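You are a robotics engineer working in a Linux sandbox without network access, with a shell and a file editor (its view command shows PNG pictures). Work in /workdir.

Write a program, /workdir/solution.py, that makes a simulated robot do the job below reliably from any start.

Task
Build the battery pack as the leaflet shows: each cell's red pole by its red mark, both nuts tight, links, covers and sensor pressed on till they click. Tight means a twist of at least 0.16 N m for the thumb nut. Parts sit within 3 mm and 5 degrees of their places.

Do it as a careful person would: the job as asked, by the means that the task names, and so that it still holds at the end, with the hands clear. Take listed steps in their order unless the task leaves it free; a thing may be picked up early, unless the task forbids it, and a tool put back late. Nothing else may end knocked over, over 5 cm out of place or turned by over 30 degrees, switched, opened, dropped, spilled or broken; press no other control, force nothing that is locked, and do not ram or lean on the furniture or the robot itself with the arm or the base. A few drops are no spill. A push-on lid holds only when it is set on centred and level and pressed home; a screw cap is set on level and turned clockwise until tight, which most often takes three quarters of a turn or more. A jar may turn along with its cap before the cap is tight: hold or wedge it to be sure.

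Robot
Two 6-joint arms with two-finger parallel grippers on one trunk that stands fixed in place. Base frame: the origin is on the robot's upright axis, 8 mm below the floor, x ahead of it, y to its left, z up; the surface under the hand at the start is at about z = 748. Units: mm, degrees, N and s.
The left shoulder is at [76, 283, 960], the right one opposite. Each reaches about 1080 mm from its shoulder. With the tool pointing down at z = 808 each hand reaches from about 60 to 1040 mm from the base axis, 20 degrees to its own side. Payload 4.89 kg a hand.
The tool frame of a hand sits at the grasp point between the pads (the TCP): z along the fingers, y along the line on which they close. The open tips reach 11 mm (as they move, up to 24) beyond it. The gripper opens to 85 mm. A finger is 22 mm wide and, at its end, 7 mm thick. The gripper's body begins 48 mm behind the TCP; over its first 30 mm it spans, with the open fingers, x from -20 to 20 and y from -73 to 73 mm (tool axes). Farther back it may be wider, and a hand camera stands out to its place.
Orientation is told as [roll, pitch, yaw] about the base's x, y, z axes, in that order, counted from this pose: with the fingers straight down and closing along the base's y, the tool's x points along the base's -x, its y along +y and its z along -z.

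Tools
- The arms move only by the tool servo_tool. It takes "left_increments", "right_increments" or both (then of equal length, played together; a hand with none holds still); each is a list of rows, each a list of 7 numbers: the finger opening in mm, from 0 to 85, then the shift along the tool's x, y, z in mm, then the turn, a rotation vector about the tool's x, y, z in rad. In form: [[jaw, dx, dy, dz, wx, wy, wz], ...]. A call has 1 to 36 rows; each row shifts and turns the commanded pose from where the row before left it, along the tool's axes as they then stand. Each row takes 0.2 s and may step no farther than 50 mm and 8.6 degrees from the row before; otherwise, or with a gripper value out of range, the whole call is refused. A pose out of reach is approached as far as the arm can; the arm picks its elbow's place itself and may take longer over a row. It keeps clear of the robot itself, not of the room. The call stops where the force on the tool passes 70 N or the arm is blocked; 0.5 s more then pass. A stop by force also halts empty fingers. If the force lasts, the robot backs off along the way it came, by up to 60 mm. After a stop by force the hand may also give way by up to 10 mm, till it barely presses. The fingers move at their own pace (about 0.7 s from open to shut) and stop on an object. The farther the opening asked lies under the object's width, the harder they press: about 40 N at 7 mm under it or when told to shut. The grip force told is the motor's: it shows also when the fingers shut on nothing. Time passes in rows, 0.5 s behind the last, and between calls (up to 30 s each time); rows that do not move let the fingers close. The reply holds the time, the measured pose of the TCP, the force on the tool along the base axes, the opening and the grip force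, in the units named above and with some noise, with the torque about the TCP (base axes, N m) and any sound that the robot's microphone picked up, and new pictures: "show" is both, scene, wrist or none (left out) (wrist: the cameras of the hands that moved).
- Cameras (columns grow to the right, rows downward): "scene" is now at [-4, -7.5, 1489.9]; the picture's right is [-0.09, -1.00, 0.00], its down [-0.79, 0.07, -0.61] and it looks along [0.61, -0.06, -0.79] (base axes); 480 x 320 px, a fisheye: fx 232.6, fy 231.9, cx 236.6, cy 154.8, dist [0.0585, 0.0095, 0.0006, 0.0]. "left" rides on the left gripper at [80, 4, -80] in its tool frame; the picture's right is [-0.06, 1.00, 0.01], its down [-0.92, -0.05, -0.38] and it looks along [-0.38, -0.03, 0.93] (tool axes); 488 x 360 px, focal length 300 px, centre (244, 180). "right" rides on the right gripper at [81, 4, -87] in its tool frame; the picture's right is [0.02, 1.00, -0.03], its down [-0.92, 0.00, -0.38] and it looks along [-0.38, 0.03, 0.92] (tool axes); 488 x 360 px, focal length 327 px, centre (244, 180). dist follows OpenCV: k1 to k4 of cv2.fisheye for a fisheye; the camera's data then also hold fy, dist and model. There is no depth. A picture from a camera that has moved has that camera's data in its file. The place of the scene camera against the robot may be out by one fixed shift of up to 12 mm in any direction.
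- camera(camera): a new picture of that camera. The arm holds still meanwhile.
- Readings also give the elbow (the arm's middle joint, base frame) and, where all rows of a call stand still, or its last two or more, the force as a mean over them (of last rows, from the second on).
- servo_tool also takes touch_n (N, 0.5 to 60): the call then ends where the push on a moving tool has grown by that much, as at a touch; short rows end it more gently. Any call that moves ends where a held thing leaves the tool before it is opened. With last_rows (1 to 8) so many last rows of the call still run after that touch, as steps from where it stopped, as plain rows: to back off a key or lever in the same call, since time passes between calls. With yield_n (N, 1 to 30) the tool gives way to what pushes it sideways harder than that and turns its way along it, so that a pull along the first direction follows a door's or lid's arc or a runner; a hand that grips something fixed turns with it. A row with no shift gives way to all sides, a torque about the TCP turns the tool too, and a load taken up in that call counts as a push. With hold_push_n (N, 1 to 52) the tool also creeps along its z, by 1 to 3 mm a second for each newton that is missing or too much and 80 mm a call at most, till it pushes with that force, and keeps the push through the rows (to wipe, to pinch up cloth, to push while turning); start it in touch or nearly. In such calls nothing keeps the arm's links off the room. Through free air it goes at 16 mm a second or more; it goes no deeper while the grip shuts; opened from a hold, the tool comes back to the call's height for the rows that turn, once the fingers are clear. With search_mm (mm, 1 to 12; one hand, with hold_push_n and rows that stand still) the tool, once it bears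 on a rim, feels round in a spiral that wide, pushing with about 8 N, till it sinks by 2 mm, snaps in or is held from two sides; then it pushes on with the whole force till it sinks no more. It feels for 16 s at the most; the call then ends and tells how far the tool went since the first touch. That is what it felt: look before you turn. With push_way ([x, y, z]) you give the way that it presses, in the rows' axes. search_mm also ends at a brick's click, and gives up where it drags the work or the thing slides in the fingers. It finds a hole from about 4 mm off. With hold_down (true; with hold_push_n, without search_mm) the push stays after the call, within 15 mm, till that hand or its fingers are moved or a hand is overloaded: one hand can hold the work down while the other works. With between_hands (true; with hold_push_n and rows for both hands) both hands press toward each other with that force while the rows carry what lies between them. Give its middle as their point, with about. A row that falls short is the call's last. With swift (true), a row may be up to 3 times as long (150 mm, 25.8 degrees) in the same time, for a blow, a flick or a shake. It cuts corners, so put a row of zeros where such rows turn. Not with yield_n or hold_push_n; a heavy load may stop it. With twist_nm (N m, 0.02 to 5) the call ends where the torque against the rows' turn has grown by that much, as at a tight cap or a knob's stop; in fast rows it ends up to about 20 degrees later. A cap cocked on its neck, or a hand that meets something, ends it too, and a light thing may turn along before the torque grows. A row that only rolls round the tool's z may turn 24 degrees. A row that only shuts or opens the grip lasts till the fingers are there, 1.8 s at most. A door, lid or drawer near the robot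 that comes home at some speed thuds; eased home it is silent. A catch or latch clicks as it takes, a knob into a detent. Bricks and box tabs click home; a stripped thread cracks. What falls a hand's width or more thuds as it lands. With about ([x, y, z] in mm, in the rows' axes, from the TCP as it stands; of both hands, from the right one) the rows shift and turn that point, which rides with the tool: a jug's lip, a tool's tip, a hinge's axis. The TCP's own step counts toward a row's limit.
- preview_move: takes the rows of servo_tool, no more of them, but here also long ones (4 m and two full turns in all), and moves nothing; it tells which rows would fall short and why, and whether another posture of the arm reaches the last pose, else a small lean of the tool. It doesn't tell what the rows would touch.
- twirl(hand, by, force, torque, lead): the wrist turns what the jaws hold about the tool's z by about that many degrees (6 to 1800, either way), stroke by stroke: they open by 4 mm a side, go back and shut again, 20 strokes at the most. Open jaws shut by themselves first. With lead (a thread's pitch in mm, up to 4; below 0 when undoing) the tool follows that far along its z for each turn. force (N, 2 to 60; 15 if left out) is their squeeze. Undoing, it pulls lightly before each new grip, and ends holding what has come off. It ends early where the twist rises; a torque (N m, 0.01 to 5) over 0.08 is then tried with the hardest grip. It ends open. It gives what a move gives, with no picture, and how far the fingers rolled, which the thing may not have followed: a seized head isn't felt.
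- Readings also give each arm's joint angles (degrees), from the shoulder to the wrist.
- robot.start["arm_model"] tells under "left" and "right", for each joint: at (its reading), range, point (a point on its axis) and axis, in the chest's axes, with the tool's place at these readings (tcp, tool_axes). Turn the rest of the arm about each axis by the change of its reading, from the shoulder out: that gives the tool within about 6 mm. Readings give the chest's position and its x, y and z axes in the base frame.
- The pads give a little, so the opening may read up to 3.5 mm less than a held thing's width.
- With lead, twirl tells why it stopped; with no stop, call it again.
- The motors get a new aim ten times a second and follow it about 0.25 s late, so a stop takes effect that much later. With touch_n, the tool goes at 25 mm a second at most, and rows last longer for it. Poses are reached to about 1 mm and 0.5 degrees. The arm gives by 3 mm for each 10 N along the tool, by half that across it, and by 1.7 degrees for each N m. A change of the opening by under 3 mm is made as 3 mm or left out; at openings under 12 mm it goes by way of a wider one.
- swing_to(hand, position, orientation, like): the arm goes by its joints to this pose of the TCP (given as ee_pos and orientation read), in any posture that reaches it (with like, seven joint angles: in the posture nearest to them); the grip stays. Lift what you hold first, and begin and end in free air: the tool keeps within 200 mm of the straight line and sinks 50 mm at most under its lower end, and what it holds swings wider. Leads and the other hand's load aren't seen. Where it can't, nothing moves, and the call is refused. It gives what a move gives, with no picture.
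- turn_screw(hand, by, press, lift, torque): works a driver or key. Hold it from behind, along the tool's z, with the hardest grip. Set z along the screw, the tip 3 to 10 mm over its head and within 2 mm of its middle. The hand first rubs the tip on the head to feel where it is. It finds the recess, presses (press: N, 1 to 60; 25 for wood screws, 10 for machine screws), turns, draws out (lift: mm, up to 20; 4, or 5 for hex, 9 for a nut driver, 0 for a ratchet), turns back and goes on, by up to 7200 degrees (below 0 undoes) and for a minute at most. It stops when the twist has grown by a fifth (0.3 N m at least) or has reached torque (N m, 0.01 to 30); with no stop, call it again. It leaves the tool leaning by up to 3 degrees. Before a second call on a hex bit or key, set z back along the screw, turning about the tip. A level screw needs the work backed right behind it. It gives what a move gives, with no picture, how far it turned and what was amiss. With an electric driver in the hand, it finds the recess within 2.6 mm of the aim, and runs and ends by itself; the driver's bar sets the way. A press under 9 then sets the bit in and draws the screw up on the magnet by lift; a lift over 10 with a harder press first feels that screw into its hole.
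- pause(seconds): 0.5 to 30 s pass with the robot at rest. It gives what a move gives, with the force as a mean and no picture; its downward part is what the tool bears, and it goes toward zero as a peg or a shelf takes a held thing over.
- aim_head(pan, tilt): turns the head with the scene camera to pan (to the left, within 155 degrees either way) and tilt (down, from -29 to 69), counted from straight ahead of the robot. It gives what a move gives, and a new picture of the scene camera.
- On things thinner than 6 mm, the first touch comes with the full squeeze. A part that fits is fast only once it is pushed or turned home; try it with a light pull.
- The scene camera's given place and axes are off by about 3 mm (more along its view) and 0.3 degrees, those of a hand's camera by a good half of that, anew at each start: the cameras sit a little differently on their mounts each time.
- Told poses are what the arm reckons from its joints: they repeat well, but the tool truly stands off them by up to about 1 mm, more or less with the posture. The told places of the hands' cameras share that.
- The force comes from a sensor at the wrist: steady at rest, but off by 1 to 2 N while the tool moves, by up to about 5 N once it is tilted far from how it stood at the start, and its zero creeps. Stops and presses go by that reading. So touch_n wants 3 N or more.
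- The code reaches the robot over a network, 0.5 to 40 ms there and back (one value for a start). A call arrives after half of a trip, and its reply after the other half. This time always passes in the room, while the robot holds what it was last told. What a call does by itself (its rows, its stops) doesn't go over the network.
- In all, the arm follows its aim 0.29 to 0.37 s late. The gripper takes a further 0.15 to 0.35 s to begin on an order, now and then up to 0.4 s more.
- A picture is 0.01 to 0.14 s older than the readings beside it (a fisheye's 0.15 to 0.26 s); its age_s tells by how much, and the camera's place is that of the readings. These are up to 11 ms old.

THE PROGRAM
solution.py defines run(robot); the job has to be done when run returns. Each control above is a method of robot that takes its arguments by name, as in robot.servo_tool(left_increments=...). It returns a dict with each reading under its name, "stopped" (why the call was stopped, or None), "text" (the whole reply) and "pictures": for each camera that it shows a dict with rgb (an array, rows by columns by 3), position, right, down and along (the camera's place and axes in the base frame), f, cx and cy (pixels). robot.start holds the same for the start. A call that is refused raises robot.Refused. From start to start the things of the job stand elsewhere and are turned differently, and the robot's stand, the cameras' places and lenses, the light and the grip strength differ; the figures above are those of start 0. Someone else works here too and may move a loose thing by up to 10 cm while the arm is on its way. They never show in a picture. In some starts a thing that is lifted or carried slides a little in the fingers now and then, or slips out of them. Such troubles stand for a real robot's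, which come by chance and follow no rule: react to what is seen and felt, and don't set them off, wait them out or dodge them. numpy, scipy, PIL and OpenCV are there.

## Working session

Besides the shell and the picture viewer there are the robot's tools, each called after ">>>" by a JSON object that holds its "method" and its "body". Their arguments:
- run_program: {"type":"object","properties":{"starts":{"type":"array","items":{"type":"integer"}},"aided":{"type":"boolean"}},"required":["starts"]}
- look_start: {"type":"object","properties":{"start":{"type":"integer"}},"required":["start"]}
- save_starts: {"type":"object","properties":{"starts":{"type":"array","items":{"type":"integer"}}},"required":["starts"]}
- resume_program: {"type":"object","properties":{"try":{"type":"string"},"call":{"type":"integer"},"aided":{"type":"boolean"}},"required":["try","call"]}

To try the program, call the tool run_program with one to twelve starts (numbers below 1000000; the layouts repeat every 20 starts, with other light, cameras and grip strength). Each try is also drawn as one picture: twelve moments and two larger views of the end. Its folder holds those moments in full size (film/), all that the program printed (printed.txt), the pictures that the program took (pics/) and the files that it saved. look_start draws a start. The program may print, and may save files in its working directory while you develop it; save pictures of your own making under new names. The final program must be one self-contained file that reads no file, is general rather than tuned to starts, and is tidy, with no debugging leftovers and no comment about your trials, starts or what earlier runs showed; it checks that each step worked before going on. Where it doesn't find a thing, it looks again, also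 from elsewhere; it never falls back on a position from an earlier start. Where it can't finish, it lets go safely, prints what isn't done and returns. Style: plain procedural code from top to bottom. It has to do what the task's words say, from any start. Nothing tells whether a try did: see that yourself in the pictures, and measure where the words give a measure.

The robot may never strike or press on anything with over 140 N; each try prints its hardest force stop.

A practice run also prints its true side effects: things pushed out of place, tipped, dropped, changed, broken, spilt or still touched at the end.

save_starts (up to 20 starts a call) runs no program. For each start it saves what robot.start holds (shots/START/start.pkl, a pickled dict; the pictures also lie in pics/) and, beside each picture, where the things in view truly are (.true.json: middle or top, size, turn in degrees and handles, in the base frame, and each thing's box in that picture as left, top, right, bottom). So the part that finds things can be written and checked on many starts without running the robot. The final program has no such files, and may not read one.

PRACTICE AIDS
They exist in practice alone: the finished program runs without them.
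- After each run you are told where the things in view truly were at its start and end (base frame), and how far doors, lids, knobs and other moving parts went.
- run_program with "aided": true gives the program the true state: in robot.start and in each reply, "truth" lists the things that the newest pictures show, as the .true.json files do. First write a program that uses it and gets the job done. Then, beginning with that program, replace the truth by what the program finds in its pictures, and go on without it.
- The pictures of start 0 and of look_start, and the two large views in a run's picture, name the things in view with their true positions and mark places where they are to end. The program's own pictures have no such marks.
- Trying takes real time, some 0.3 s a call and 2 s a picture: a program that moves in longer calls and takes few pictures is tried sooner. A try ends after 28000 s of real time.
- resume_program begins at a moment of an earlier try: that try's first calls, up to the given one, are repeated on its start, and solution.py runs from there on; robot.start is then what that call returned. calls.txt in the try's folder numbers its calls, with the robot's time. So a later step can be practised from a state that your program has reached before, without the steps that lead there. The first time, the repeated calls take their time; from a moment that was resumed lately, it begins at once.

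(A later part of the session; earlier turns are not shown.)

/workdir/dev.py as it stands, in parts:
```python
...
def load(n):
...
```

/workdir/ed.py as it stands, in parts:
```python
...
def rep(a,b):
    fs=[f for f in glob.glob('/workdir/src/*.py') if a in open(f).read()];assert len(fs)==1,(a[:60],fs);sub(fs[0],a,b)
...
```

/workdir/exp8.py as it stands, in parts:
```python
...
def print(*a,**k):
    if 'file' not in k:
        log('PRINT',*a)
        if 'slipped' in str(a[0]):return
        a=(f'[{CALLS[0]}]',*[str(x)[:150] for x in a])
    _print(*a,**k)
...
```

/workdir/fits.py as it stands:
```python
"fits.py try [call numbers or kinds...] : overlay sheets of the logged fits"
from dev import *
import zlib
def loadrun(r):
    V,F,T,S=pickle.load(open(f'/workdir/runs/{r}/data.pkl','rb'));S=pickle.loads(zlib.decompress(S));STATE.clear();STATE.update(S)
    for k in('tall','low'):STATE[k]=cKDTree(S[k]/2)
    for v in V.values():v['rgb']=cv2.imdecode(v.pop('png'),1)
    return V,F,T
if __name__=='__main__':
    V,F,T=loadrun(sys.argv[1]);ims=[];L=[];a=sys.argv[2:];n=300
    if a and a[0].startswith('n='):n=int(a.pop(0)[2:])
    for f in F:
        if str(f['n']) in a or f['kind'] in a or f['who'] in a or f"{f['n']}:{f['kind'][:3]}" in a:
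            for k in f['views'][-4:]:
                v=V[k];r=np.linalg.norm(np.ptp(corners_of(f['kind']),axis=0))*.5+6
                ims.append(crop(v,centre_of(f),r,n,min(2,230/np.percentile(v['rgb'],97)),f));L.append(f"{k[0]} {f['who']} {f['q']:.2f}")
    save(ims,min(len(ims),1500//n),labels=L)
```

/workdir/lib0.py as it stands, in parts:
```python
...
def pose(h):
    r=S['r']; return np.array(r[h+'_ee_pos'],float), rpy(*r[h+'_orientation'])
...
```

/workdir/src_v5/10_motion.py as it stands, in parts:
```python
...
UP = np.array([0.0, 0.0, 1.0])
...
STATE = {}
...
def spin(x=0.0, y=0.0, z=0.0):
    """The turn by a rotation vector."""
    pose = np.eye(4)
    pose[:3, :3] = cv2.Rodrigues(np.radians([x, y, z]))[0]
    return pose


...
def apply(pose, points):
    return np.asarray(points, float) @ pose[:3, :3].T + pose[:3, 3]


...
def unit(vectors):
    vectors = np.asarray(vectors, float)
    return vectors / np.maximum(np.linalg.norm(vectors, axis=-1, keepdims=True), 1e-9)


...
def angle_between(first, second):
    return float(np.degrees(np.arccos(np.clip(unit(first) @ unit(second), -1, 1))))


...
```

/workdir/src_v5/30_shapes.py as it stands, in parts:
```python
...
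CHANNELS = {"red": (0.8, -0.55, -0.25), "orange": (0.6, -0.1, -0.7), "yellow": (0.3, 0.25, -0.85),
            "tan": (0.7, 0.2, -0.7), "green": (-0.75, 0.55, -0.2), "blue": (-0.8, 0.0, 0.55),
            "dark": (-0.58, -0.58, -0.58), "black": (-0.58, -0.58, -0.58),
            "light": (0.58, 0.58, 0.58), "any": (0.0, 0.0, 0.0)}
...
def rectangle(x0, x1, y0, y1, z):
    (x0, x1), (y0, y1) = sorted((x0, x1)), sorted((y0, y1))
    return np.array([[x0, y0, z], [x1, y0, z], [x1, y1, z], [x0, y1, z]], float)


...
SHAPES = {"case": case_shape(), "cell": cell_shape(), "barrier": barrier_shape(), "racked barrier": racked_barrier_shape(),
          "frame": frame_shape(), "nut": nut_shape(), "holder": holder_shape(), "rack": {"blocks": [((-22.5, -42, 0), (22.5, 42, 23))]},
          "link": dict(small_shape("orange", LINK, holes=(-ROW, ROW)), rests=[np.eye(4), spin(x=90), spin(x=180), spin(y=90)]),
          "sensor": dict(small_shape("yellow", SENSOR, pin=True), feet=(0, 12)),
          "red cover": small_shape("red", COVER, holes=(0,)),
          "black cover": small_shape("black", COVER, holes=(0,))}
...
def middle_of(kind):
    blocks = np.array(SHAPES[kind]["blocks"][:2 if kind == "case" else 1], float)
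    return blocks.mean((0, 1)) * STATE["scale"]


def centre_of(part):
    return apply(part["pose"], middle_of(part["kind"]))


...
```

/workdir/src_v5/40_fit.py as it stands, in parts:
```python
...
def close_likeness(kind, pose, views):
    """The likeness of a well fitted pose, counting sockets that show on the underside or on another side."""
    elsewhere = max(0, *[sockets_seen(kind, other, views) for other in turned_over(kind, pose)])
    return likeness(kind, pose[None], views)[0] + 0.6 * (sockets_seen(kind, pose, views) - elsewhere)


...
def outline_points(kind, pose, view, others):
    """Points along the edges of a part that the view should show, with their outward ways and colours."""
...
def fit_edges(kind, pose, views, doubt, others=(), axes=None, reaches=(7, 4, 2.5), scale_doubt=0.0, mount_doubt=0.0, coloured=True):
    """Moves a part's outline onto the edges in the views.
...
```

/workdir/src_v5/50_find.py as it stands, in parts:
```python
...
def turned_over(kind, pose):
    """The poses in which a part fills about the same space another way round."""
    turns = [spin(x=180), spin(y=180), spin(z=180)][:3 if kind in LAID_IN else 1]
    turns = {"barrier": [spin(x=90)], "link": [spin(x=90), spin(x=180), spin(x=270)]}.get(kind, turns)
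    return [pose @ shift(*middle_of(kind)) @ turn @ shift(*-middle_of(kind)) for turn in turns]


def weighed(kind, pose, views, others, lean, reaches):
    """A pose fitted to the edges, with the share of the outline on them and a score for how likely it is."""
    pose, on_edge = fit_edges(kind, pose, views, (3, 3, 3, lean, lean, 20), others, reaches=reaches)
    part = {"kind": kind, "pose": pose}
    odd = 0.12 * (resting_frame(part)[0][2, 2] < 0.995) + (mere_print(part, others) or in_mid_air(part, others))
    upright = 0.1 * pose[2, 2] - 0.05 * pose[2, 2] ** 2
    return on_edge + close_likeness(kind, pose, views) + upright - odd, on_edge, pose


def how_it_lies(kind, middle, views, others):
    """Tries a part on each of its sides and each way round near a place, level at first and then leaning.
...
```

```bash
cd /workdir && sed -n 8,50p src/30_shapes.py; sed -n 108,126p src/30_shapes.py; cat src/40_fit.py
```

```text
            "light": (0.58, 0.58, 0.58), "any": (0.0, 0.0, 0.0)}
PITCH, ROW, STUD, PIN = 31.4, 15.7, 79.45, 6.5
FLOOR, RIB, WALL, DECK, LID = 4.6, 9.7, 44.6, 78.2, 84.3
BAYS = PITCH * np.array([-1.5, -0.5, 0.5, 1.5])
ROUND = ("nut", "sensor", "red cover", "black cover")
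LAID_IN = ("barrier", "cell", "frame")


def ramp(values, middle, width):
    return np.clip((values - middle) / width + 0.5, 0, 1)


def colour_map(view, colour):
    """How well each pixel fits a colour, from zero to one."""
    if colour not in view:
        hue, strength, value = cv2.split(cv2.cvtColor(cv2.GaussianBlur(balanced(view), (0, 0), 0.6), cv2.COLOR_RGB2HSV))
        if colour == "dark":
            view[colour] = ramp(value, 0.66, -0.4) * ramp(strength * value, 0.22, -0.1)
        elif colour == "grey":
            blueness = balanced(view)[..., 2] - balanced(view)[..., 0]
            view[colour] = ramp(value - 4 * blueness, 0.6, -0.3) * ramp(strength * value, 0.24, -0.1)
        elif colour == "light":
            view[colour] = ramp(value, 0.9, 0.8) * ramp(strength, 0.2, -0.15)
        elif colour == "pale":
            blueness = cv2.GaussianBlur(balanced(view)[..., 2] - balanced(view)[..., 1], (0, 0), 1.0) / (value + 0.01)
            view[colour] = ramp(blueness + 0.08 * value, 0, 0.07) * ramp(value, 0.75, 0.3) * ramp(strength, 0.25, -0.1)
        elif colour == "table":
            tint = cv2.GaussianBlur(balanced(view), (0, 0), 1.0) / TABLE_TINT.astype(np.float32)
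            view[colour] = ramp(np.ptp(tint, axis=2) / (value + 0.01), 0.085, -0.04) * ramp(value, 0.6, 0.2)
            view[colour] *= ramp(cv2.morphologyEx(value, cv2.MORPH_TOPHAT, np.ones((15, 15))), 0.2, -0.1)
        elif colour == "black":
            around = cv2.morphologyEx(value, cv2.MORPH_CLOSE, np.ones((61, 61)))
            view[colour] = ramp(value / (around + 0.001), 0.65, -0.4) * ramp(strength, 0.35, -0.15)
        elif colour == "metal":
            shine = cv2.morphologyEx(np.log(value + 0.05), cv2.MORPH_GRADIENT, np.ones((7, 7)))
            view[colour] = ramp(shine, 0.45, 0.4) * ramp(strength, 0.35, -0.15)
        elif colour == "bright line":
            view[colour] = ramp(cv2.morphologyEx(value, cv2.MORPH_TOPHAT, np.ones((9, 9))), 0.15, 0.3)
        else:
            middle, spread, least = HUES[colour]
            off = np.abs((hue - middle + 180) % 360 - 180)
            view[colour] = ramp(off, spread + 1, -8) * ramp(strength, least, 0.12) * ramp(value, 0.2, 0.1)
    return view[colour]
                      (lattice([-7, 7], [-15, 0, 15], 73.4), UP, "green", -0.2),
                      (lattice(0, [-ROW, ROW], [79, 83, 87]), None, "metal", 0.25),
                      (lattice(0, [-ROW, ROW], [-6, -10, -14]), None, "metal", -0.25)]}


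def barrier_shape():
    shape = small_shape("tan", corners((-1.6, -29.5, 0), (1.6, 29.5, 63)))
    rim = np.vstack([lattice(0, [-34, 34], [10, 31, 53]), lattice(0, [-20, 0, 20], [-4.5, 67.5])])
    return dict(shape, marks=[(rectangle(-1.6, 1.6, -29.5, 29.5, 63), "light")], rests=[np.eye(4), spin(y=90), spin(x=90)],
                spots=[(lattice(0, [-25, -9, 9, 25], [5, 22, 41, 58]), None, "tan", 1.0), (rim, None, "tan", -0.7)])


def racked_barrier_shape():
    return dict(barrier_shape(), key=("bright line", (0, 0, 63), 4), feet=(4,), spots=[
        (lattice(0, [-26, -13, 0, 13, 26], [30, 45, 59]), None, "tan", 0.6),
        (np.vstack([lattice(0, [-35, 35], [40, 62]), lattice(0, [-15, 15], 72)]), None, "tan", -0.3),
        (lattice(0, np.linspace(-27, 27, 7), 63), UP, "bright line", 0.5),
        (lattice([-7, 7], [-20, 0, 20], 63), UP, "bright line", -0.3),
        (lattice([-16, 16], [-30, 0, 30], 12), UP, "dark", 0.5)])
# ---------------------------------------------------------------- measuring parts in pictures

BLUR_DOUBT = 0.3


def placed(poses, points):
    """Points of a part for each of its poses."""
    return (points * STATE["scale"]) @ poses[:, :3, :3].transpose(0, 2, 1) + poses[:, None, :3, 3]


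def silhouette_match(kind, poses, views):
    """How well the part's colour fills its silhouette at each of these poses, and ends with it."""
    shape, found, seen = SHAPES[kind], 0.0, 0.0
    for view in views:
        pixels = project(view, placed(poses, shape["solid"]))
        rim = np.take_along_axis(pixels, np.argmax(pixels @ circle(0, 0, 0, 1, 14)[:, :2].T, 1)[..., None], 1)
        rim, middle = (rim + np.roll(rim, 1, 1)) / 2, pixels.mean(1, keepdims=True)
        rings = np.concatenate([middle + size * (rim - middle) for size in (0.7, 0.9, 1.12, 1.3)], 1)
        shown = sample(open_sight(view), rings)
        found, seen = found + shown * sample(colour_map(view, shape["colour"]), rings), seen + shown
    inner, outer = (found.reshape(len(poses), 2, -1).sum(2) / np.maximum(seen.reshape(len(poses), 2, -1).sum(2), 14)).T
    return inner - outer


def sockets_seen(kind, pose, views):
    """A half if the close views plainly show sockets in the part's underside, minus a half if they show it without."""
    sockets, total = SHAPES[kind].get("sockets", ()), 0.0
    for x in sockets:
        middle, ratios = apply(pose, (x * STATE["scale"], 0, 0)), []
        for view in views:
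            sight = camera_pose(view)[:3, 3] - middle
            across = unit(np.cross(sight, pose[:3, 2]))
            pixels = project(view, middle + np.outer([-5.2, -1, 1, 5.2], across)[:, None]
                             + np.outer([-1, 0, 1], np.cross(across, pose[:3, 2])))
            if sample(open_sight(view), pixels).min() > 0.9 and np.linalg.norm(sight) < 300 and unit(sight) @ pose[:3, 2] < -0.25:
                grey = sample(balanced(view), pixels).mean((1, 2))
                ratios.append(grey[1:3].mean() / (min(grey[0], grey[3]) + 0.001))
        total += (ramp(min(ratios), 0.84, -0.16) - 0.5) / len(sockets) if ratios else 0
    return total


def close_likeness(kind, pose, views):
    """The likeness of a well fitted pose, counting sockets that show on the underside or on another side."""
    elsewhere = max(0, *[sockets_seen(kind, other, views) for other in turned_over(kind, pose)])
    return likeness(kind, pose[None], views)[0] + 0.6 * (sockets_seen(kind, pose, views) - elsewhere)


def likeness(kind, poses, views):
    """How well the colours in the views agree with a part at each of these poses."""
    total = silhouette_match(kind, poses, views) if SHAPES[kind].get("silhouette") else np.zeros(len(poses))
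    for points, facing, colour, weight in SHAPES[kind]["spots"]:
        world = placed(poses, points)
        found, seen = 0.0, 0.0
        for view in views:
            pixels = project(view, world)
            shown = sample(open_sight(view), pixels)
            if facing is not None:
                toward = unit(camera_pose(view)[:3, 3] - world[:, 0])
                shown = shown * ramp(np.sum(toward * (poses[:, :3, :3] @ facing), 1), 0.15, 0.1)[:, None]
            found = found + shown * sample(colour_map(view, colour), pixels)
            seen = seen + shown
        total += weight * np.mean(found / np.maximum(seen, max(1, len(views) / 4)), 1)
    return total


def best_pose(kind, poses, views, play_room, rounds=7):
    """Improves the likeliest of the poses by trying ever smaller shifts and turns about the part's middle."""
    dice = np.random.default_rng(0)
    scores = likeness(kind, poses, views)
    for size in np.geomspace(1, 0.12, rounds):
        keep = np.argsort(-scores)[:max(4, int(16 * size))]
        tried = np.repeat(poses[keep], 240 // len(keep), 0)
        change = dice.normal(size=(len(tried), 6)) * play_room * size
        middle = tried[:, :3, :3] @ middle_of(kind) + tried[:, :3, 3]
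        tried[:, :3, :3] = Rotation.from_rotvec(change[:, 3:], degrees=True).as_matrix() @ tried[:, :3, :3]
        tried[:, :3, 3] = middle + change[:, :3] - tried[:, :3, :3] @ middle_of(kind)
        poses, scores = np.concatenate([poses[keep], tried]), np.r_[scores[keep], likeness(kind, tried, views)]
    return poses[np.argmax(scores)], float(scores.max())


def colour_share(colour, views, grid):
    """For each point of a level grid, the share of the views that show this colour there, and their number."""
    found, seen = 0.0, 0.0
    for view in views:
        image, shown = from_above(view, colour_map(view, colour), grid)
        found, seen = found + image * shown, seen + shown
    return found / np.maximum(seen, 2), seen


def colour_peaks(colour, views, grids, blur, least, count):
    """The places on a stack of level grids where most views show this colour."""
    width = blur / (grids[0][1, 0, 0] - grids[0][0, 0, 0])
    shares = [colour_share(colour, views, grid)[0] for grid in grids]
    share = np.array([cv2.GaussianBlur(layer, (0, 0), width) - cv2.GaussianBlur(layer, (0, 0), 3 * width) for layer in shares])
    peaks = (share == ndimage.maximum_filter(share, int(3 * width) + 2)) & (share > least)
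    return np.array(grids)[peaks][np.argsort(-share[peaks])][:count]


def behind(eye, points, pose, blocks):
    """Which points are hidden from the eye by one of the blocks."""
    eye, points = apply(inverse(pose), eye), apply(inverse(pose), points)
    rays = unit(eye - points) + 1e-9
    hidden = np.zeros(len(points), bool)
    for low, high in blocks:
        first, second = (low - points) / rays, (high - points) / rays
        hidden |= np.maximum(first, second).min(1) > np.maximum(np.minimum(first, second).max(1), 2.5)
    return hidden


def outline_points(kind, pose, view, others):
    """Points along the edges of a part that the view should show, with their outward ways and colours."""
    shape, scale = SHAPES[kind], STATE["scale"]
    loops = [(polygon * scale, colour, True) for polygon, colour in shape["marks"]]
    if shape["solid"] is not None:
        pixels = project(view, apply(pose, shape["solid"] * scale)).astype(np.float32)
        rim = cv2.convexHull(pixels, clockwise=True, returnPoints=False)[:, 0]
        loops.append((shape["solid"][rim] * scale, shape["colour"], False))
    rows = [np.zeros((0, 9))]
    for loop, colour, printed in loops:
        pixels = project(view, apply(pose, loop))
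        if cv2.contourArea(pixels.astype(np.float32), True) > -8:
            continue
        for start, end, step in zip(loop, np.roll(loop, -1, 0), np.roll(pixels, -1, 0) - pixels):
            count = int(np.clip(1.15 * np.linalg.norm(step) ** 0.5, 1, 16))
            shares = (np.arange(count)[:, None] + 1) / (count + 1)
            rows.append(np.c_[start + shares * (end - start),
                              np.tile([*unit([-step[1], step[0]]), *CHANNELS[colour], printed], (count, 1))])
    rows = np.vstack(rows)
    eye, world = camera_pose(view)[:3, 3], apply(pose, rows[:, :3])
    half, tip = view["opening"] / 2, tip_reach(view["opening"])
    fingers = np.array([((-13, half - 0.5, -60), (13, half + 16, tip + 2)), ((-13, -half - 16, -60), (13, 0.5 - half, tip + 2))])
    hidden = behind(eye, world, view["tool"], fingers)
    hidden |= behind(eye, world, pose, np.array(shape["blocks"]) * scale) & (rows[:, 8] > 0)
    for other in others:
        hidden |= behind(eye, world, other["pose"], np.array(SHAPES[other["kind"]]["blocks"]) * scale + [[-1], [1]])
    return rows[~hidden, :3], rows[~hidden, 3:5], rows[~hidden, 5:8]


def nearest_edges(view, pixels, outward, channels, reach):
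    """Searches across each expected edge for the real one; gives its place and whether there is one."""
    steps = np.arange(-reach - 1.5, reach + 1.6, 0.5)
    across = pixels[:, None] + steps[None, :, None] * outward[:, None]
    along = (outward[:, ::-1] * (1, -1))[:, None]
    profile = sum(sample(balanced(view), across + offset * along) for offset in (-1, 0, 1)) / 3
    slope = -2 * ndimage.gaussian_filter1d(profile, 1.4, axis=1, order=1, mode="nearest")
    strength = np.where(channels.any(1)[:, None], np.sum(slope * channels[:, None], 2), np.linalg.norm(slope, axis=2))
    before, middle, after = strength[:, :-2], strength[:, 1:-1], strength[:, 2:]
    peaks = middle * (middle >= before) * (middle > after)
    best = np.arange(len(pixels)), np.argmax(peaks * np.exp(-0.5 * (steps[1:-1] / reach) ** 2), 1)
    curve = np.minimum(before[best] - 2 * middle[best] + after[best], -1e-6)
    offset = steps[1:-1][best[1]] + 0.25 * (before[best] - after[best]) / curve
    return pixels + offset[:, None] * outward, peaks[best] > 0.02


def fit_edges(kind, pose, views, doubt, others=(), axes=None, reaches=(7, 4, 2.5), scale_doubt=0.0, mount_doubt=0.0, coloured=True):
    """Moves a part's outline onto the edges in the views.

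    doubt tells how far the pose may be out along and about the axes (by default the base's, at the part's middle).
    The parts' common scale and the seat of the camera on its hand can be found at the same time.
    Gives the pose and the share of the outline that lies on an edge.
    """
    axes = shift(*apply(pose, middle_of(kind))) if axes is None else axes
    side, scale = STATE[views[0]["hand"]], STATE["scale"]
    mount = side["mount_error"]
    doubts = np.r_[doubt, mount_doubt * np.array([1, 1, 1, 0.1, 0.1, 0.1]), scale_doubt, BLUR_DOUBT]
    free = np.flatnonzero(doubts)

    def take(change):
        side["mount_error"], STATE["scale"] = mount @ stepped(change[6:12]), scale + change[12]
        return axes @ stepped(change) @ inverse(axes) @ pose

    def misses(change, edges):
        moved = take(change)
        return np.concatenate([np.sum((project(view, apply(moved, points * STATE["scale"])) - found) * outward, 1)
                               for view, points, outward, found in edges] + [[]]) + change[13]

    change = np.zeros(14)
    for reach in reaches:
        moved, edges, expected = take(change), [], 0
        for view in views:
            points, outward, channels = outline_points(kind, moved, view, others)
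            pixels = project(view, apply(moved, points))
            inside = np.all((pixels > reach + 3) & (pixels < np.array(view["rgb"].shape[1::-1]) - reach - 4), 1)
            if inside.any():
                found, good = nearest_edges(view, pixels[inside], outward[inside], channels[inside] * coloured, reach)
                edges.append((view, points[inside][good] / STATE["scale"], outward[inside][good], found[good]))
                expected += inside.sum()
        for _ in range(4):
            miss = misses(change, edges)
            slopes = np.array([misses(change + 0.01 * doubts * (np.arange(14) == index), edges) - miss for index in free]) * 100
            weighted = slopes / (1 + (miss / (0.25 * reach)) ** 2)
            step = np.linalg.solve(weighted @ slopes.T + np.eye(len(free)), weighted @ miss + change[free] / doubts[free])
            change[free] -= step * doubts[free]
    on_edge = np.sum(np.exp(-misses(change, edges) ** 2)) / max(expected, 12)
    return take(change), float(on_edge)
```

```bash
cd /workdir && python fits.py 037_start126 92 94 374
```

```text
(no output)
```

View /workdir/v/a.jpg

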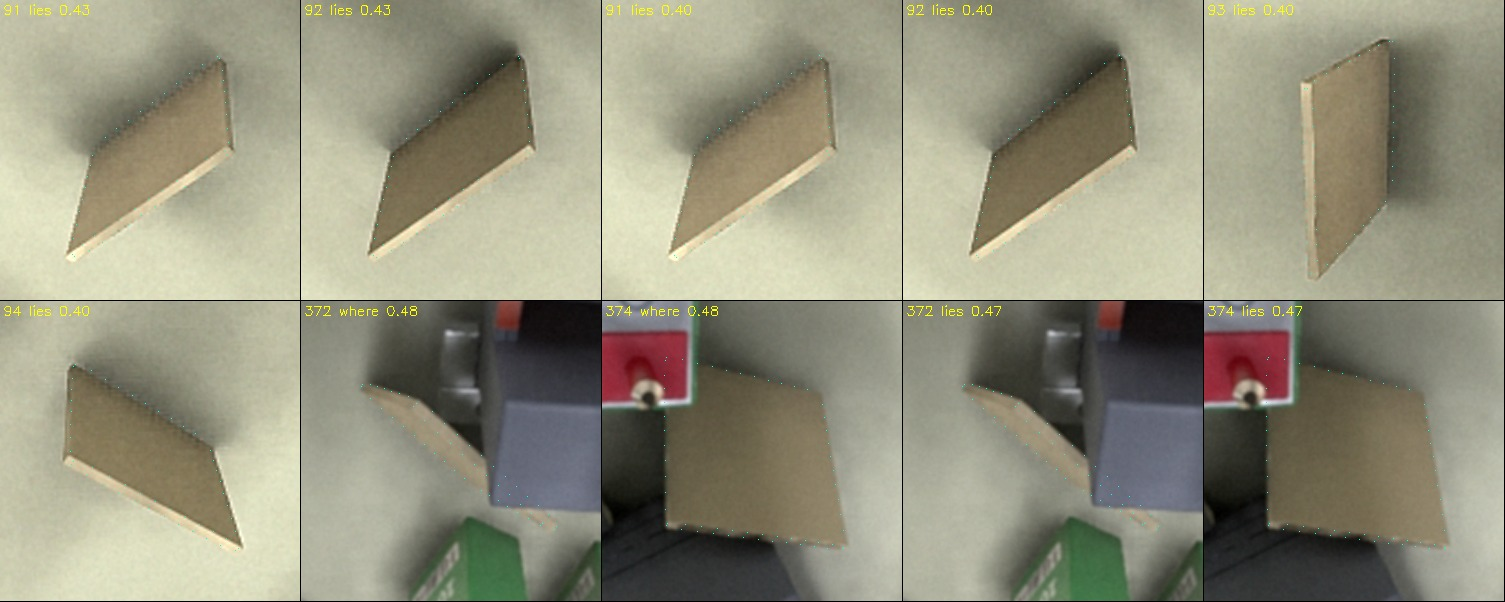

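```bash
cd /workdir && sed -n 1,8p src/30_shapes.py && sed -n 1,40p fits.py | cut -c1-220 && grep -h "lies barrier" runs/0[23]*/log.txt | wc -l && grep -l "lies barrier" runs/0[23]*/log.txt | tr '\n' ' '
```

```text
# ---------------------------------------------------------------- what the parts look like

HUES = {"red": (1, 13, 0.30), "orange": (20, 10, 0.45), "yellow": (49, 10, 0.42),
        "tan": (46, 22, 0.22), "green": (125, 32, 0.20), "blue": (206, 14, 0.38)}
CHANNELS = {"red": (0.8, -0.55, -0.25), "orange": (0.6, -0.1, -0.7), "yellow": (0.3, 0.25, -0.85),
            "tan": (0.7, 0.2, -0.7), "green": (-0.75, 0.55, -0.2), "blue": (-0.8, 0.0, 0.55),
            "dark": (-0.58, -0.58, -0.58), "black": (-0.58, -0.58, -0.58),
            "light": (0.58, 0.58, 0.58), "any": (0.0, 0.0, 0.0)}
"fits.py try [call numbers or kinds...] : overlay sheets of the logged fits"
from dev import *
import zlib
def loadrun(r):
    V,F,T,S=pickle.load(open(f'/workdir/runs/{r}/data.pkl','rb'));S=pickle.loads(zlib.decompress(S));STATE.clear();STATE.update(S)
    for k in('tall','low'):STATE[k]=cKDTree(S[k]/2)
    for v in V.values():v['rgb']=cv2.imdecode(v.pop('png'),1)
    return V,F,T
if __name__=='__main__':
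    V,F,T=loadrun(sys.argv[1]);ims=[];L=[];a=sys.argv[2:];n=300
    if a and a[0].startswith('n='):n=int(a.pop(0)[2:])
    for f in F:
        if str(f['n']) in a or f['kind'] in a or f['who'] in a or f"{f['n']}:{f['kind'][:3]}" in a:
            for k in f['views'][-4:]:
                v=V[k];r=np.linalg.norm(np.ptp(corners_of(f['kind']),axis=0))*.5+6
                ims.append(crop(v,centre_of(f),r,n,min(2,230/np.percentile(v['rgb'],97)),f));L.append(f"{k[0]} {f['who']} {f['q']:.2f}")
    save(ims,min(len(ims),1500//n),labels=L)
78
runs/027_start4/log.txt runs/029_start10/log.txt runs/029_start6/log.txt runs/032_start31/log.txt runs/033_start23/log.txt runs/033_start32/log.txt runs/034_start106/log.txt runs/037_start121/log.txt runs/037_start125/log.txt runs/037_start126/log.txt runs/037_start131/log.txt runs/037_start137/log.txt 
```

```bash
cd /workdir && export OMP_NUM_THREADS=1 OPENBLAS_NUM_THREADS=1 && cat > t23.py <<'EOF'
"barrier: which way round, by edge measure"
from fits import *
import dev,os
if not os.path.exists('bar.pkl'):
    D=[]
    for r in '029_start10 029_start6 032_start31 033_start23 033_start32 034_start106 037_start121 037_start125 037_start126 037_start131 037_start137'.split():
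        V,F,T=loadrun(r)
        for f in F:
            if f['kind']=='barrier' and f['who']=='lies':
                tt=[x for n,t in T if f['views'][0][0]-1<=n<=f['n'] for x in t if x['name']=='heat barrier']
                t=min(tt,key=lambda x:np.linalg.norm(centre_of(f)-x['centre']),default=None)
                if t and np.linalg.norm(centre_of(f)-t['centre'])<8:D.append((r,f,[V[k] for k in f['views']],t,dict(STATE)))
    pickle.dump(D,open('bar.pkl','wb'))
D=pickle.load(open('bar.pkl','rb'))
M=SHAPES['barrier']['marks']
if __name__=='__main__':
  for r,f,vs,t,S in D:
    STATE.update(S);o=[]
    if r=='037_start126' and f['n'] not in(72,92,94,161,171,350,374,376):continue
    for marks,col in((M,True),([],True),(M,False),([],False)):
        SHAPES['barrier']['marks']=marks
        o.append('/'.join('%.2f'%fit_edges('barrier',p,vs,(3,3,3,3,3,5),f['others'],reaches=(7,4,3,2),coloured=col)[1] for p in(f['pose'],*turned_over('barrier',f['pose']))))
    print(r,f['n'],'true tilt',t['tilt'],'fit tilt %.0f'%angle_between(f['pose'][:3,2],UP),'z',t['centre'][2]-round(STATE['table']),*o,'/'.join('%.2f'%close_likeness('barrier',p,vs) for p in(f['pose'],*turned_over('barrier',f['pose']))))
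EOF
python t23.py
```

```text
029_start10 41 true tilt 0 fit tilt 0 z 34.0 0.42/0.31 0.39/0.28 0.53/0.40 0.53/0.49 1.28/1.25
029_start10 43 true tilt 0 fit tilt 0 z 34.0 0.42/0.31 0.26/0.31 0.48/0.47 0.47/0.46 1.26/1.23
029_start10 72 true tilt 0 fit tilt 0 z 34.0 0.44/0.31 0.46/0.38 0.54/0.42 0.55/0.54 1.36/1.37
029_start10 74 true tilt 0 fit tilt 0 z 34.0 0.49/0.30 0.38/0.34 0.69/0.47 0.60/0.55 1.32/1.27
029_start6 50 true tilt 4 fit tilt 9 z 33.0 0.62/0.54 0.53/0.51 0.65/0.57 0.58/0.55 1.34/1.25
029_start6 52 true tilt 4 fit tilt 5 z 33.0 0.64/0.42 0.43/0.44 0.71/0.51 0.65/0.50 1.19/1.15
032_start31 44 true tilt 0 fit tilt 0 z 36.0 0.59/0.55 0.62/0.39 0.70/0.51 0.77/0.62 1.31/1.26
033_start23 41 true tilt 0 fit tilt 0 z 35.0 0.56/0.39 0.53/0.31 0.69/0.57 0.80/0.61 1.06/1.02
033_start23 43 true tilt 0 fit tilt 0 z 35.0 0.55/0.35 0.49/0.35 0.82/0.53 0.71/0.57 1.01/0.99
033_start23 69 true tilt 0 fit tilt 0 z 35.0 0.48/0.40 0.48/0.32 0.86/0.47 0.86/0.59 0.94/0.90
033_start23 71 true tilt 0 fit tilt 0 z 35.0 0.57/0.40 0.46/0.36 0.84/0.58 0.81/0.59 0.95/0.95
033_start32 69 true tilt 0 fit tilt 0 z 37.0 0.56/0.43 0.52/0.34 0.94/0.75 0.93/0.54 1.27/1.23
034_start106 71 true tilt 2 fit tilt 3 z 33.0 0.47/0.44 0.52/0.38 0.90/0.75 0.90/0.65 1.34/1.35
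037_start121 99 true tilt 90 fit tilt 90 z 2.0 0.78/0.46 0.86/0.59 0.86/0.60 0.83/0.62 1.06/1.05
037_start121 118 true tilt 90 fit tilt 91 z 2.0 0.79/0.52 0.83/0.52 0.77/0.61 0.78/0.61 1.12/1.08
037_start121 121 true tilt 90 fit tilt 90 z 2.0 0.79/0.42 0.85/0.42 0.73/0.57 0.74/0.52 1.12/1.08
037_start125 107 true tilt 90 fit tilt 90 z 2.0 0.79/0.44 0.87/0.44 0.86/0.43 0.85/0.46 2.00/1.97
037_start126 72 true tilt 28 fit tilt 28 z 26.0 0.66/0.40 0.57/0.41 0.65/0.50 0.67/0.46 1.29/1.29
037_start126 92 true tilt 90 fit tilt 0 z 27.0 0.48/0.44 0.38/0.45 0.47/0.76 0.58/0.80 1.77/1.76
037_start126 94 true tilt 90 fit tilt 0 z 27.0 0.46/0.41 0.35/0.39 0.48/0.67 0.58/0.69 1.80/1.78
037_start126 161 true tilt 90 fit tilt 90 z 27.0 0.37/0.32 0.30/0.32 0.79/0.52 0.85/0.52 1.78/1.69
037_start126 171 true tilt 90 fit tilt 0 z 27.0 0.46/0.29 0.31/0.31 0.48/0.57 0.63/0.61 1.78/1.81
037_start126 350 true tilt 180 fit tilt 0 z 29.0 0.54/0.29 0.36/0.29 0.59/0.64 0.69/0.56 1.82/1.69
037_start126 374 true tilt 29 fit tilt 29 z 25.0 0.48/0.35 0.51/0.33 0.72/0.46 0.73/0.58 1.24/1.22
037_start126 376 true tilt 29 fit tilt 29 z 25.0 0.42/0.33 0.42/0.28 0.67/0.51 0.71/0.46 1.27/1.27
037_start131 72 true tilt 96 fit tilt 83 z 5.0 0.82/0.41 0.91/0.54 0.93/0.53 0.91/0.50 1.84/1.83
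037_start131 86 true tilt 96 fit tilt 97 z 5.0 0.83/0.73 0.76/0.73 0.74/0.74 0.82/0.74 1.94/1.89
037_start131 88 true tilt 96 fit tilt 97 z 5.0 0.79/0.56 0.80/0.61 0.68/0.51 0.79/0.64 1.75/1.70
037_start131 107 true tilt 95 fit tilt 84 z 5.0 0.74/0.58 0.82/0.64 0.84/0.64 0.80/0.72 1.77/1.73
037_start131 116 true tilt 90 fit tilt 90 z 3.0 0.65/0.55 0.71/0.55 0.67/0.56 0.68/0.56 1.82/1.83
037_start131 135 true tilt 90 fit tilt 87 z 1.0 0.79/0.66 0.80/0.75 0.76/0.73 0.85/0.83 1.92/1.86
037_start137 43 true tilt 0 fit tilt 0 z 36.0 0.59/0.33 0.64/0.38 0.68/0.63 0.79/0.60 1.31/1.25
037_start137 74 true tilt 0 fit tilt 0 z 36.0 0.59/0.39 0.57/0.43 0.83/0.68 0.82/0.67 1.29/1.22
```

```bash
cd /workdir && export OMP_NUM_THREADS=1 OPENBLAS_NUM_THREADS=1 && cat > t24.py <<'EOF'
from t23 import *
from multiprocessing import Pool
fe=dev.fit_edges;C=CHANNELS['tan']
def job(i):
    r,f,vs,t,S=D[i];STATE.update(S);o=[];cv2.setNumThreads(1)
    for mode in range(3):
        CHANNELS['tan']=(0,0,0) if mode==1 else C
        dev.fit_edges=(lambda *a,**k:fe(*a,**k,coloured=False)) if mode==2 else fe
        p,q,l=how_it_lies('barrier',f['before'][:3,3],vs,f['others'])
        tilt=angle_between(p[:3,2],UP);bad=abs(abs(tilt-90)-abs(t['tilt']-90))>6
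        o.append('%s q%.2f l%.2f e%.1f'%('BAD' if bad else '   ',q,l,np.linalg.norm(apply(p,middle_of('barrier'))-t['centre'])))
    return ' '.join([r[:3]+r[9:],str(f['n']),'tilt',str(t['tilt']),*o])
for s in Pool(2).imap(job,range(len(D))):print(s)
EOF
time python t24.py
```

```text
02910 41 tilt 0     q0.37 l0.10 e3.5     q0.55 l0.13 e0.7 BAD q0.53 l0.09 e4.6
02910 43 tilt 0     q0.43 l0.14 e3.1     q0.50 l0.24 e2.0     q0.60 l0.26 e3.0
02910 72 tilt 0     q0.34 l0.01 e4.0     q0.57 l0.00 e1.0     q0.69 l0.11 e1.0
02910 74 tilt 0     q0.41 l0.08 e3.2     q0.61 l0.05 e0.9     q0.69 l0.11 e0.9
0296 50 tilt 4     q0.60 l0.15 e3.5     q0.63 l0.06 e3.3 BAD q0.53 l0.02 e4.3
0296 52 tilt 4     q0.59 l0.09 e2.5     q0.58 l0.14 e1.8 BAD q0.52 l0.03 e4.6
03231 44 tilt 0     q0.57 l0.05 e0.6     q0.67 l0.21 e0.6     q0.72 l0.14 e3.6
03323 41 tilt 0     q0.55 l0.20 e1.2     q0.74 l0.41 e1.2     q0.70 l0.19 e4.1
03323 43 tilt 0     q0.55 l0.23 e1.2     q0.72 l0.36 e1.3     q0.60 l0.15 e3.6
03323 69 tilt 0     q0.48 l0.13 e2.3     q0.73 l0.16 e1.3     q0.87 l0.46 e1.3
03323 71 tilt 0     q0.57 l0.22 e1.1     q0.74 l0.19 e1.2     q0.83 l0.30 e1.2
03332 69 tilt 0     q0.57 l0.17 e1.2     q0.77 l0.10 e1.1     q0.94 l0.25 e1.1
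034106 71 tilt 2     q0.52 l0.16 e1.9     q0.73 l0.12 e1.7     q0.87 l0.26 e1.8
037121 99 tilt 90     q0.77 l0.36 e0.7     q0.72 l0.31 e0.8     q0.82 l0.26 e0.9
037121 118 tilt 90     q0.79 l0.42 e1.0     q0.73 l0.31 e1.8     q0.80 l0.31 e1.9
037121 121 tilt 90     q0.76 l0.49 e1.1     q0.70 l0.38 e1.8     q0.75 l0.35 e2.1
037125 107 tilt 90     q0.79 l0.59 e1.0     q0.76 l0.53 e1.1     q0.85 l0.59 e1.2
037126 72 tilt 28     q0.66 l0.41 e0.7     q0.72 l0.26 e0.4     q0.81 l0.14 e0.7
037126 92 tilt 90 BAD q0.43 l0.03 e1.5     q0.66 l0.01 e4.3     q0.72 l0.24 e4.1
037126 94 tilt 90 BAD q0.40 l0.03 e1.4 BAD q0.54 l0.09 e1.4     q0.67 l0.33 e4.2
037126 161 tilt 90     q0.38 l0.00 e1.8     q0.62 l0.08 e1.7     q0.68 l0.23 e3.4
037126 163 tilt 90 BAD q0.31 l0.09 e2.8     q0.60 l0.11 e1.5     q0.60 l1.30 e5.6
037126 169 tilt 90 BAD q0.45 l0.13 e2.7 BAD q0.57 l0.10 e3.1     q0.66 l0.20 e4.2
037126 171 tilt 90 BAD q0.44 l0.13 e3.0 BAD q0.59 l0.18 e2.8     q0.56 l1.27 e5.6
037126 244 tilt 90 BAD q0.29 l0.07 e2.6     q0.56 l0.08 e2.5     q0.59 l0.13 e3.9
037126 246 tilt 90 BAD q0.32 l0.09 e2.4 BAD q0.51 l0.07 e2.9     q0.61 l1.25 e5.3
037126 252 tilt 90 BAD q0.47 l0.17 e2.4 BAD q0.64 l0.10 e2.9     q0.64 l0.20 e3.8
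037126 254 tilt 90 BAD q0.41 l0.09 e2.3 BAD q0.64 l0.19 e2.3     q0.60 l1.25 e5.4
037126 323 tilt 90 BAD q0.36 l0.02 e2.9     q0.57 l0.07 e3.4     q0.68 l0.23 e3.2
037126 325 tilt 90 BAD q0.36 l0.12 e2.8 BAD q0.47 l0.08 e3.0     q0.64 l0.14 e5.6
037126 331 tilt 90     q0.42 l0.01 e1.7     q0.63 l0.09 e3.2     q0.68 l0.23 e3.2
037126 333 tilt 90 BAD q0.36 l0.04 e2.6 BAD q0.48 l0.08 e2.7     q0.63 l1.28 e5.7
037126 350 tilt 180     q0.53 l0.44 e0.8     q0.80 l0.53 e0.8     q0.66 l0.21 e0.8
037126 353 tilt 180     q0.49 l0.44 e0.8     q0.70 l0.47 e0.7     q0.55 l0.20 e2.5
037126 374 tilt 29     q0.47 l0.31 e1.3     q0.62 l0.13 e1.3     q0.72 l0.16 e1.4
037126 376 tilt 29     q0.42 l0.20 e0.8     q0.59 l0.22 e1.3     q0.66 l0.19 e1.3
037126 379 tilt 29     q0.38 l0.28 e1.9     q0.55 l0.17 e1.6     q0.57 l0.16 e1.2
037126 381 tilt 29     q0.43 l0.20 e0.6     q0.60 l0.25 e1.2     q0.69 l0.25 e1.2
037126 384 tilt 29     q0.49 l0.42 e1.7     q0.57 l0.17 e1.7     q0.68 l0.22 e1.6
037126 386 tilt 29     q0.41 l0.18 e0.7     q0.56 l0.20 e1.2     q0.66 l0.19 e1.2
037126 389 tilt 29     q0.47 l0.18 e1.2     q0.61 l0.13 e1.4     q0.73 l0.19 e1.4
037126 391 tilt 29     q0.41 l0.15 e0.7     q0.60 l0.17 e1.2     q0.68 l0.15 e1.3
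037126 394 tilt 29     q0.48 l0.30 e1.3     q0.80 l0.15 e1.5     q0.73 l0.18 e1.5
037126 396 tilt 29     q0.42 l0.19 e0.8     q0.58 l0.22 e1.2     q0.67 l0.18 e1.1
037126 399 tilt 29     q0.46 l0.25 e1.1     q0.60 l0.12 e1.6     q0.71 l0.13 e1.6
037126 401 tilt 29     q0.43 l0.20 e0.7     q0.55 l0.17 e1.1     q0.66 l0.18 e1.3
037126 404 tilt 29     q0.44 l0.35 e1.3     q0.79 l0.17 e1.4     q0.74 l0.23 e1.4
037126 406 tilt 29     q0.40 l0.25 e0.6     q0.59 l0.25 e1.2     q0.69 l0.30 e1.2
037126 409 tilt 29     q0.43 l0.21 e1.4     q0.57 l0.05 e1.6     q0.72 l0.11 e1.6
037126 411 tilt 29     q0.42 l0.16 e0.6     q0.55 l0.20 e1.2     q0.64 l0.16 e1.2
037126 414 tilt 29     q0.43 l0.18 e1.3     q0.63 l0.14 e1.3     q0.75 l0.19 e1.4
037126 416 tilt 29     q0.42 l0.16 e0.7     q0.80 l0.23 e1.2     q0.72 l0.23 e1.2
037126 419 tilt 29     q0.45 l0.26 e1.2     q0.63 l0.22 e1.5     q0.73 l0.26 e1.6
037126 421 tilt 29     q0.44 l0.16 e0.7     q0.61 l0.23 e1.4     q0.68 l0.17 e1.4
037126 424 tilt 29     q0.40 l0.35 e1.2     q0.60 l0.10 e1.7     q0.72 l0.15 e1.5
037126 426 tilt 29     q0.42 l0.20 e0.7     q0.60 l0.24 e1.2     q0.69 l0.20 e1.3
037126 429 tilt 29     q0.46 l0.20 e0.9     q0.58 l0.11 e1.1     q0.69 l0.12 e1.3
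037126 431 tilt 29     q0.43 l0.24 e0.6     q0.59 l0.26 e1.1     q0.68 l0.25 e1.1
037126 434 tilt 29     q0.46 l0.23 e1.2     q0.81 l0.16 e1.3     q0.75 l0.16 e1.3
037126 436 tilt 29     q0.43 l0.25 e0.6     q0.63 l0.25 e1.1     q0.71 l0.28 e1.1
037126 439 tilt 29     q0.51 l0.27 e1.7     q0.60 l0.19 e1.7     q0.70 l0.29 e1.7
037126 441 tilt 29     q0.43 l0.23 e1.1     q0.59 l0.21 e1.3     q0.69 l0.22 e1.2
037131 72 tilt 96     q0.82 l0.37 e1.5     q0.82 l0.29 e1.5     q0.93 l0.39 e1.5
037131 86 tilt 96     q0.83 l0.19 e1.7     q0.81 l0.21 e1.2     q0.76 l0.14 e1.2
037131 88 tilt 96     q0.79 l0.30 e1.5     q0.75 l0.24 e1.4     q0.76 l0.30 e1.3
037131 107 tilt 95     q0.74 l0.27 e2.0     q0.73 l0.19 e2.0     q0.72 l0.43 e4.5
037131 116 tilt 90     q0.66 l0.21 e1.9     q0.63 l0.16 e2.1     q0.75 l0.27 e1.9
037131 135 tilt 90     q0.79 l0.34 e3.3     q0.78 l0.31 e3.4     q0.71 l0.34 e2.9
037137 43 tilt 0     q0.58 l0.11 e1.7     q0.65 l0.23 e2.0     q0.69 l0.10 e3.8
037137 74 tilt 0     q0.58 l0.19 e2.1     q0.72 l0.26 e1.9     q0.84 l0.32 e1.7
real	1m0.320s
user	1m58.463s
sys	0m0.450s
```

```bash
cd /workdir && export OMP_NUM_THREADS=1 OPENBLAS_NUM_THREADS=1 && python ed.py rectangle small_shape | head -20; sed -n '/^def sensor_shape/,/^SHAPES/p' src/30_shapes.py | grep -c marks; python - <<'EOF'
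from ed import *
rep('''"light": (0.58, 0.58, 0.58), "any"''','''"light": (0.58, 0.58, 0.58), "lit from above": (0.58, 0.58, 0.58), "any"''')
rep('''    return dict(shape, marks=[(rectangle(-1.6, 1.6, -29.5, 29.5, 63), "light")], rests=[np.eye(4), spin(y=90), spin(x=90)],
''','''    ends = [(-29.5, 63), (29.5, 63), (29.5, 0), (-29.5, 0), (-29.5, 63)]
    edges = [np.array([(-1.6, *one), (1.6, *one), (1.6, *other), (-1.6, *other)]) for one, other in zip(ends, ends[1:])]
    return dict(shape, marks=[(edge, "lit from above") for edge in edges], rests=[np.eye(4), spin(y=90), spin(x=90)],
''')
rep('def outline_points(kind, pose, view, others):','def outline_points(kind, pose, view, others, coloured=True):')
rep('''    loops = [(polygon * scale, colour, True) for polygon, colour in shape["marks"]]
''','''    loops = [(polygon * scale, colour, True) for polygon, colour in shape["marks"]
             if colour != "lit from above" or pose[2, :3] @ unit(np.cross(*np.diff(polygon[:3], axis=0))) > 0.4]
''')
rep('''scale, shape["colour"], False))''','''scale, shape["colour"] if coloured else "any", False))''')
rep('outline_points(kind, moved, view, others)','outline_points(kind, moved, view, others, coloured)')
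rep('channels[inside] * coloured','channels[inside]')
rep('''(3, 3, 3, lean, lean, 20), others, reaches=reaches)''','''(3, 3, 3, lean, lean, 20), others, reaches=reaches, coloured=kind != "barrier")''')
EOF
sed -i 's/for mode in range(3)/for mode in range(1)/; s/^for s in Pool.*/print(*[s+("\\n" if i%3==2 else " |") for i,s in enumerate(Pool(2).map(job,[i for i,d in enumerate(D) if d[1]["n"]<385]))])/' t24.py; python t24.py
```

```text
def rectangle(x0, x1, y0, y1, z):
    (x0, x1), (y0, y1) = sorted((x0, x1)), sorted((y0, y1))
    return np.array([[x0, y0, z], [x1, y0, z], [x1, y1, z], [x0, y1, z]], float)

def small_shape(colour, solid, holes=(), pin=False):
    low, high = solid.min(0), solid.max(0)
    middle, half = (low + high) / 2, (high - low) / 2
    inside = middle + half * lattice([-0.65, 0, 0.65], [-0.55, 0.55], [-0.7, 0.7])
    shape = {"colour": colour, "silhouette": True, "solid": solid, "rests": [np.eye(4), spin(x=90), spin(x=180)], "blocks": [(low, high)],
             "sockets": holes, "marks": [(circle(x, 0, 0, 3.85, 12)[::-1], "dark") for x in holes],
             "spots": [(inside, None, colour, 1.0), (surroundings(low, high), None, colour, -0.9)]}
    if pin:
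        dots = lattice([-1, 1], [-1, 1], [3, 5])
        shape["spots"] += [(-dots, None, "metal", 0.3), (dots + (high[2] + 1) * UP, None, "metal", -0.2)]
    return shape

0
02910 41 tilt 0     q0.55 l0.01 e0.7 | 02910 43 tilt 0     q0.50 l0.05 e2.0 | 02910 72 tilt 0     q0.57 l0.02 e1.0
 02910 74 tilt 0     q0.61 l0.00 e0.9 | 0296 50 tilt 4     q0.63 l0.00 e3.3 | 0296 52 tilt 4     q0.58 l0.00 e1.8
 03231 44 tilt 0     q0.67 l0.10 e0.6 | 03323 41 tilt 0     q0.74 l0.22 e1.2 | 03323 43 tilt 0     q0.72 l0.28 e1.3
 03323 69 tilt 0     q0.73 l0.22 e1.3 | 03323 71 tilt 0     q0.74 l0.16 e1.2 | 03332 69 tilt 0     q0.77 l0.22 e1.1
 034106 71 tilt 2     q0.73 l0.12 e1.7 | 037121 99 tilt 90     q0.80 l0.42 e0.7 | 037121 118 tilt 90     q0.82 l0.38 e1.8
 037121 121 tilt 90     q0.75 l0.38 e1.9 | 037125 107 tilt 90     q0.82 l0.57 e1.1 | 037126 72 tilt 28     q0.72 l0.32 e0.4
 037126 92 tilt 90     q0.75 l0.22 e0.5 | 037126 94 tilt 90     q0.78 l0.20 e0.6 | 037126 161 tilt 90     q0.73 l0.19 e1.6
 037126 163 tilt 90     q0.70 l0.20 e1.5 | 037126 169 tilt 90     q0.77 l0.20 e1.4 | 037126 171 tilt 90     q0.74 l0.17 e1.4
 037126 244 tilt 90     q0.65 l0.21 e1.5 | 037126 246 tilt 90     q0.69 l0.20 e1.2 | 037126 252 tilt 90     q0.79 l0.28 e1.2
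 037126 254 tilt 90     q0.74 l0.20 e1.1 | 037126 323 tilt 90     q0.69 l0.21 e1.6 | 037126 325 tilt 90     q0.74 l0.24 e1.5
 037126 331 tilt 90     q0.74 l0.23 e1.4 | 037126 333 tilt 90     q0.78 l0.28 e1.4 | 037126 350 tilt 180     q0.80 l0.57 e0.8
 037126 353 tilt 180     q0.70 l0.37 e0.7 | 037126 374 tilt 29     q0.62 l0.21 e1.3 | 037126 376 tilt 29     q0.59 l0.22 e1.3
 037126 379 tilt 29     q0.55 l0.11 e1.6 | 037126 381 tilt 29     q0.60 l0.21 e1.2 | 037126 384 tilt 29     q0.57 l0.17 e1.7
 037131 72 tilt 96     q0.91 l0.40 e1.5 | 037131 86 tilt 96     q0.82 l0.23 e1.2 | 037131 88 tilt 96     q0.79 l0.43 e1.3
 037131 107 tilt 95     q0.80 l0.35 e2.0 | 037131 116 tilt 90     q0.67 l0.20 e2.1 | 037131 135 tilt 90     q0.84 l0.35 e3.5
 037137 43 tilt 0     q0.65 l0.11 e2.0 | 037137 74 tilt 0     q0.72 l0.17 e1.9 |
```

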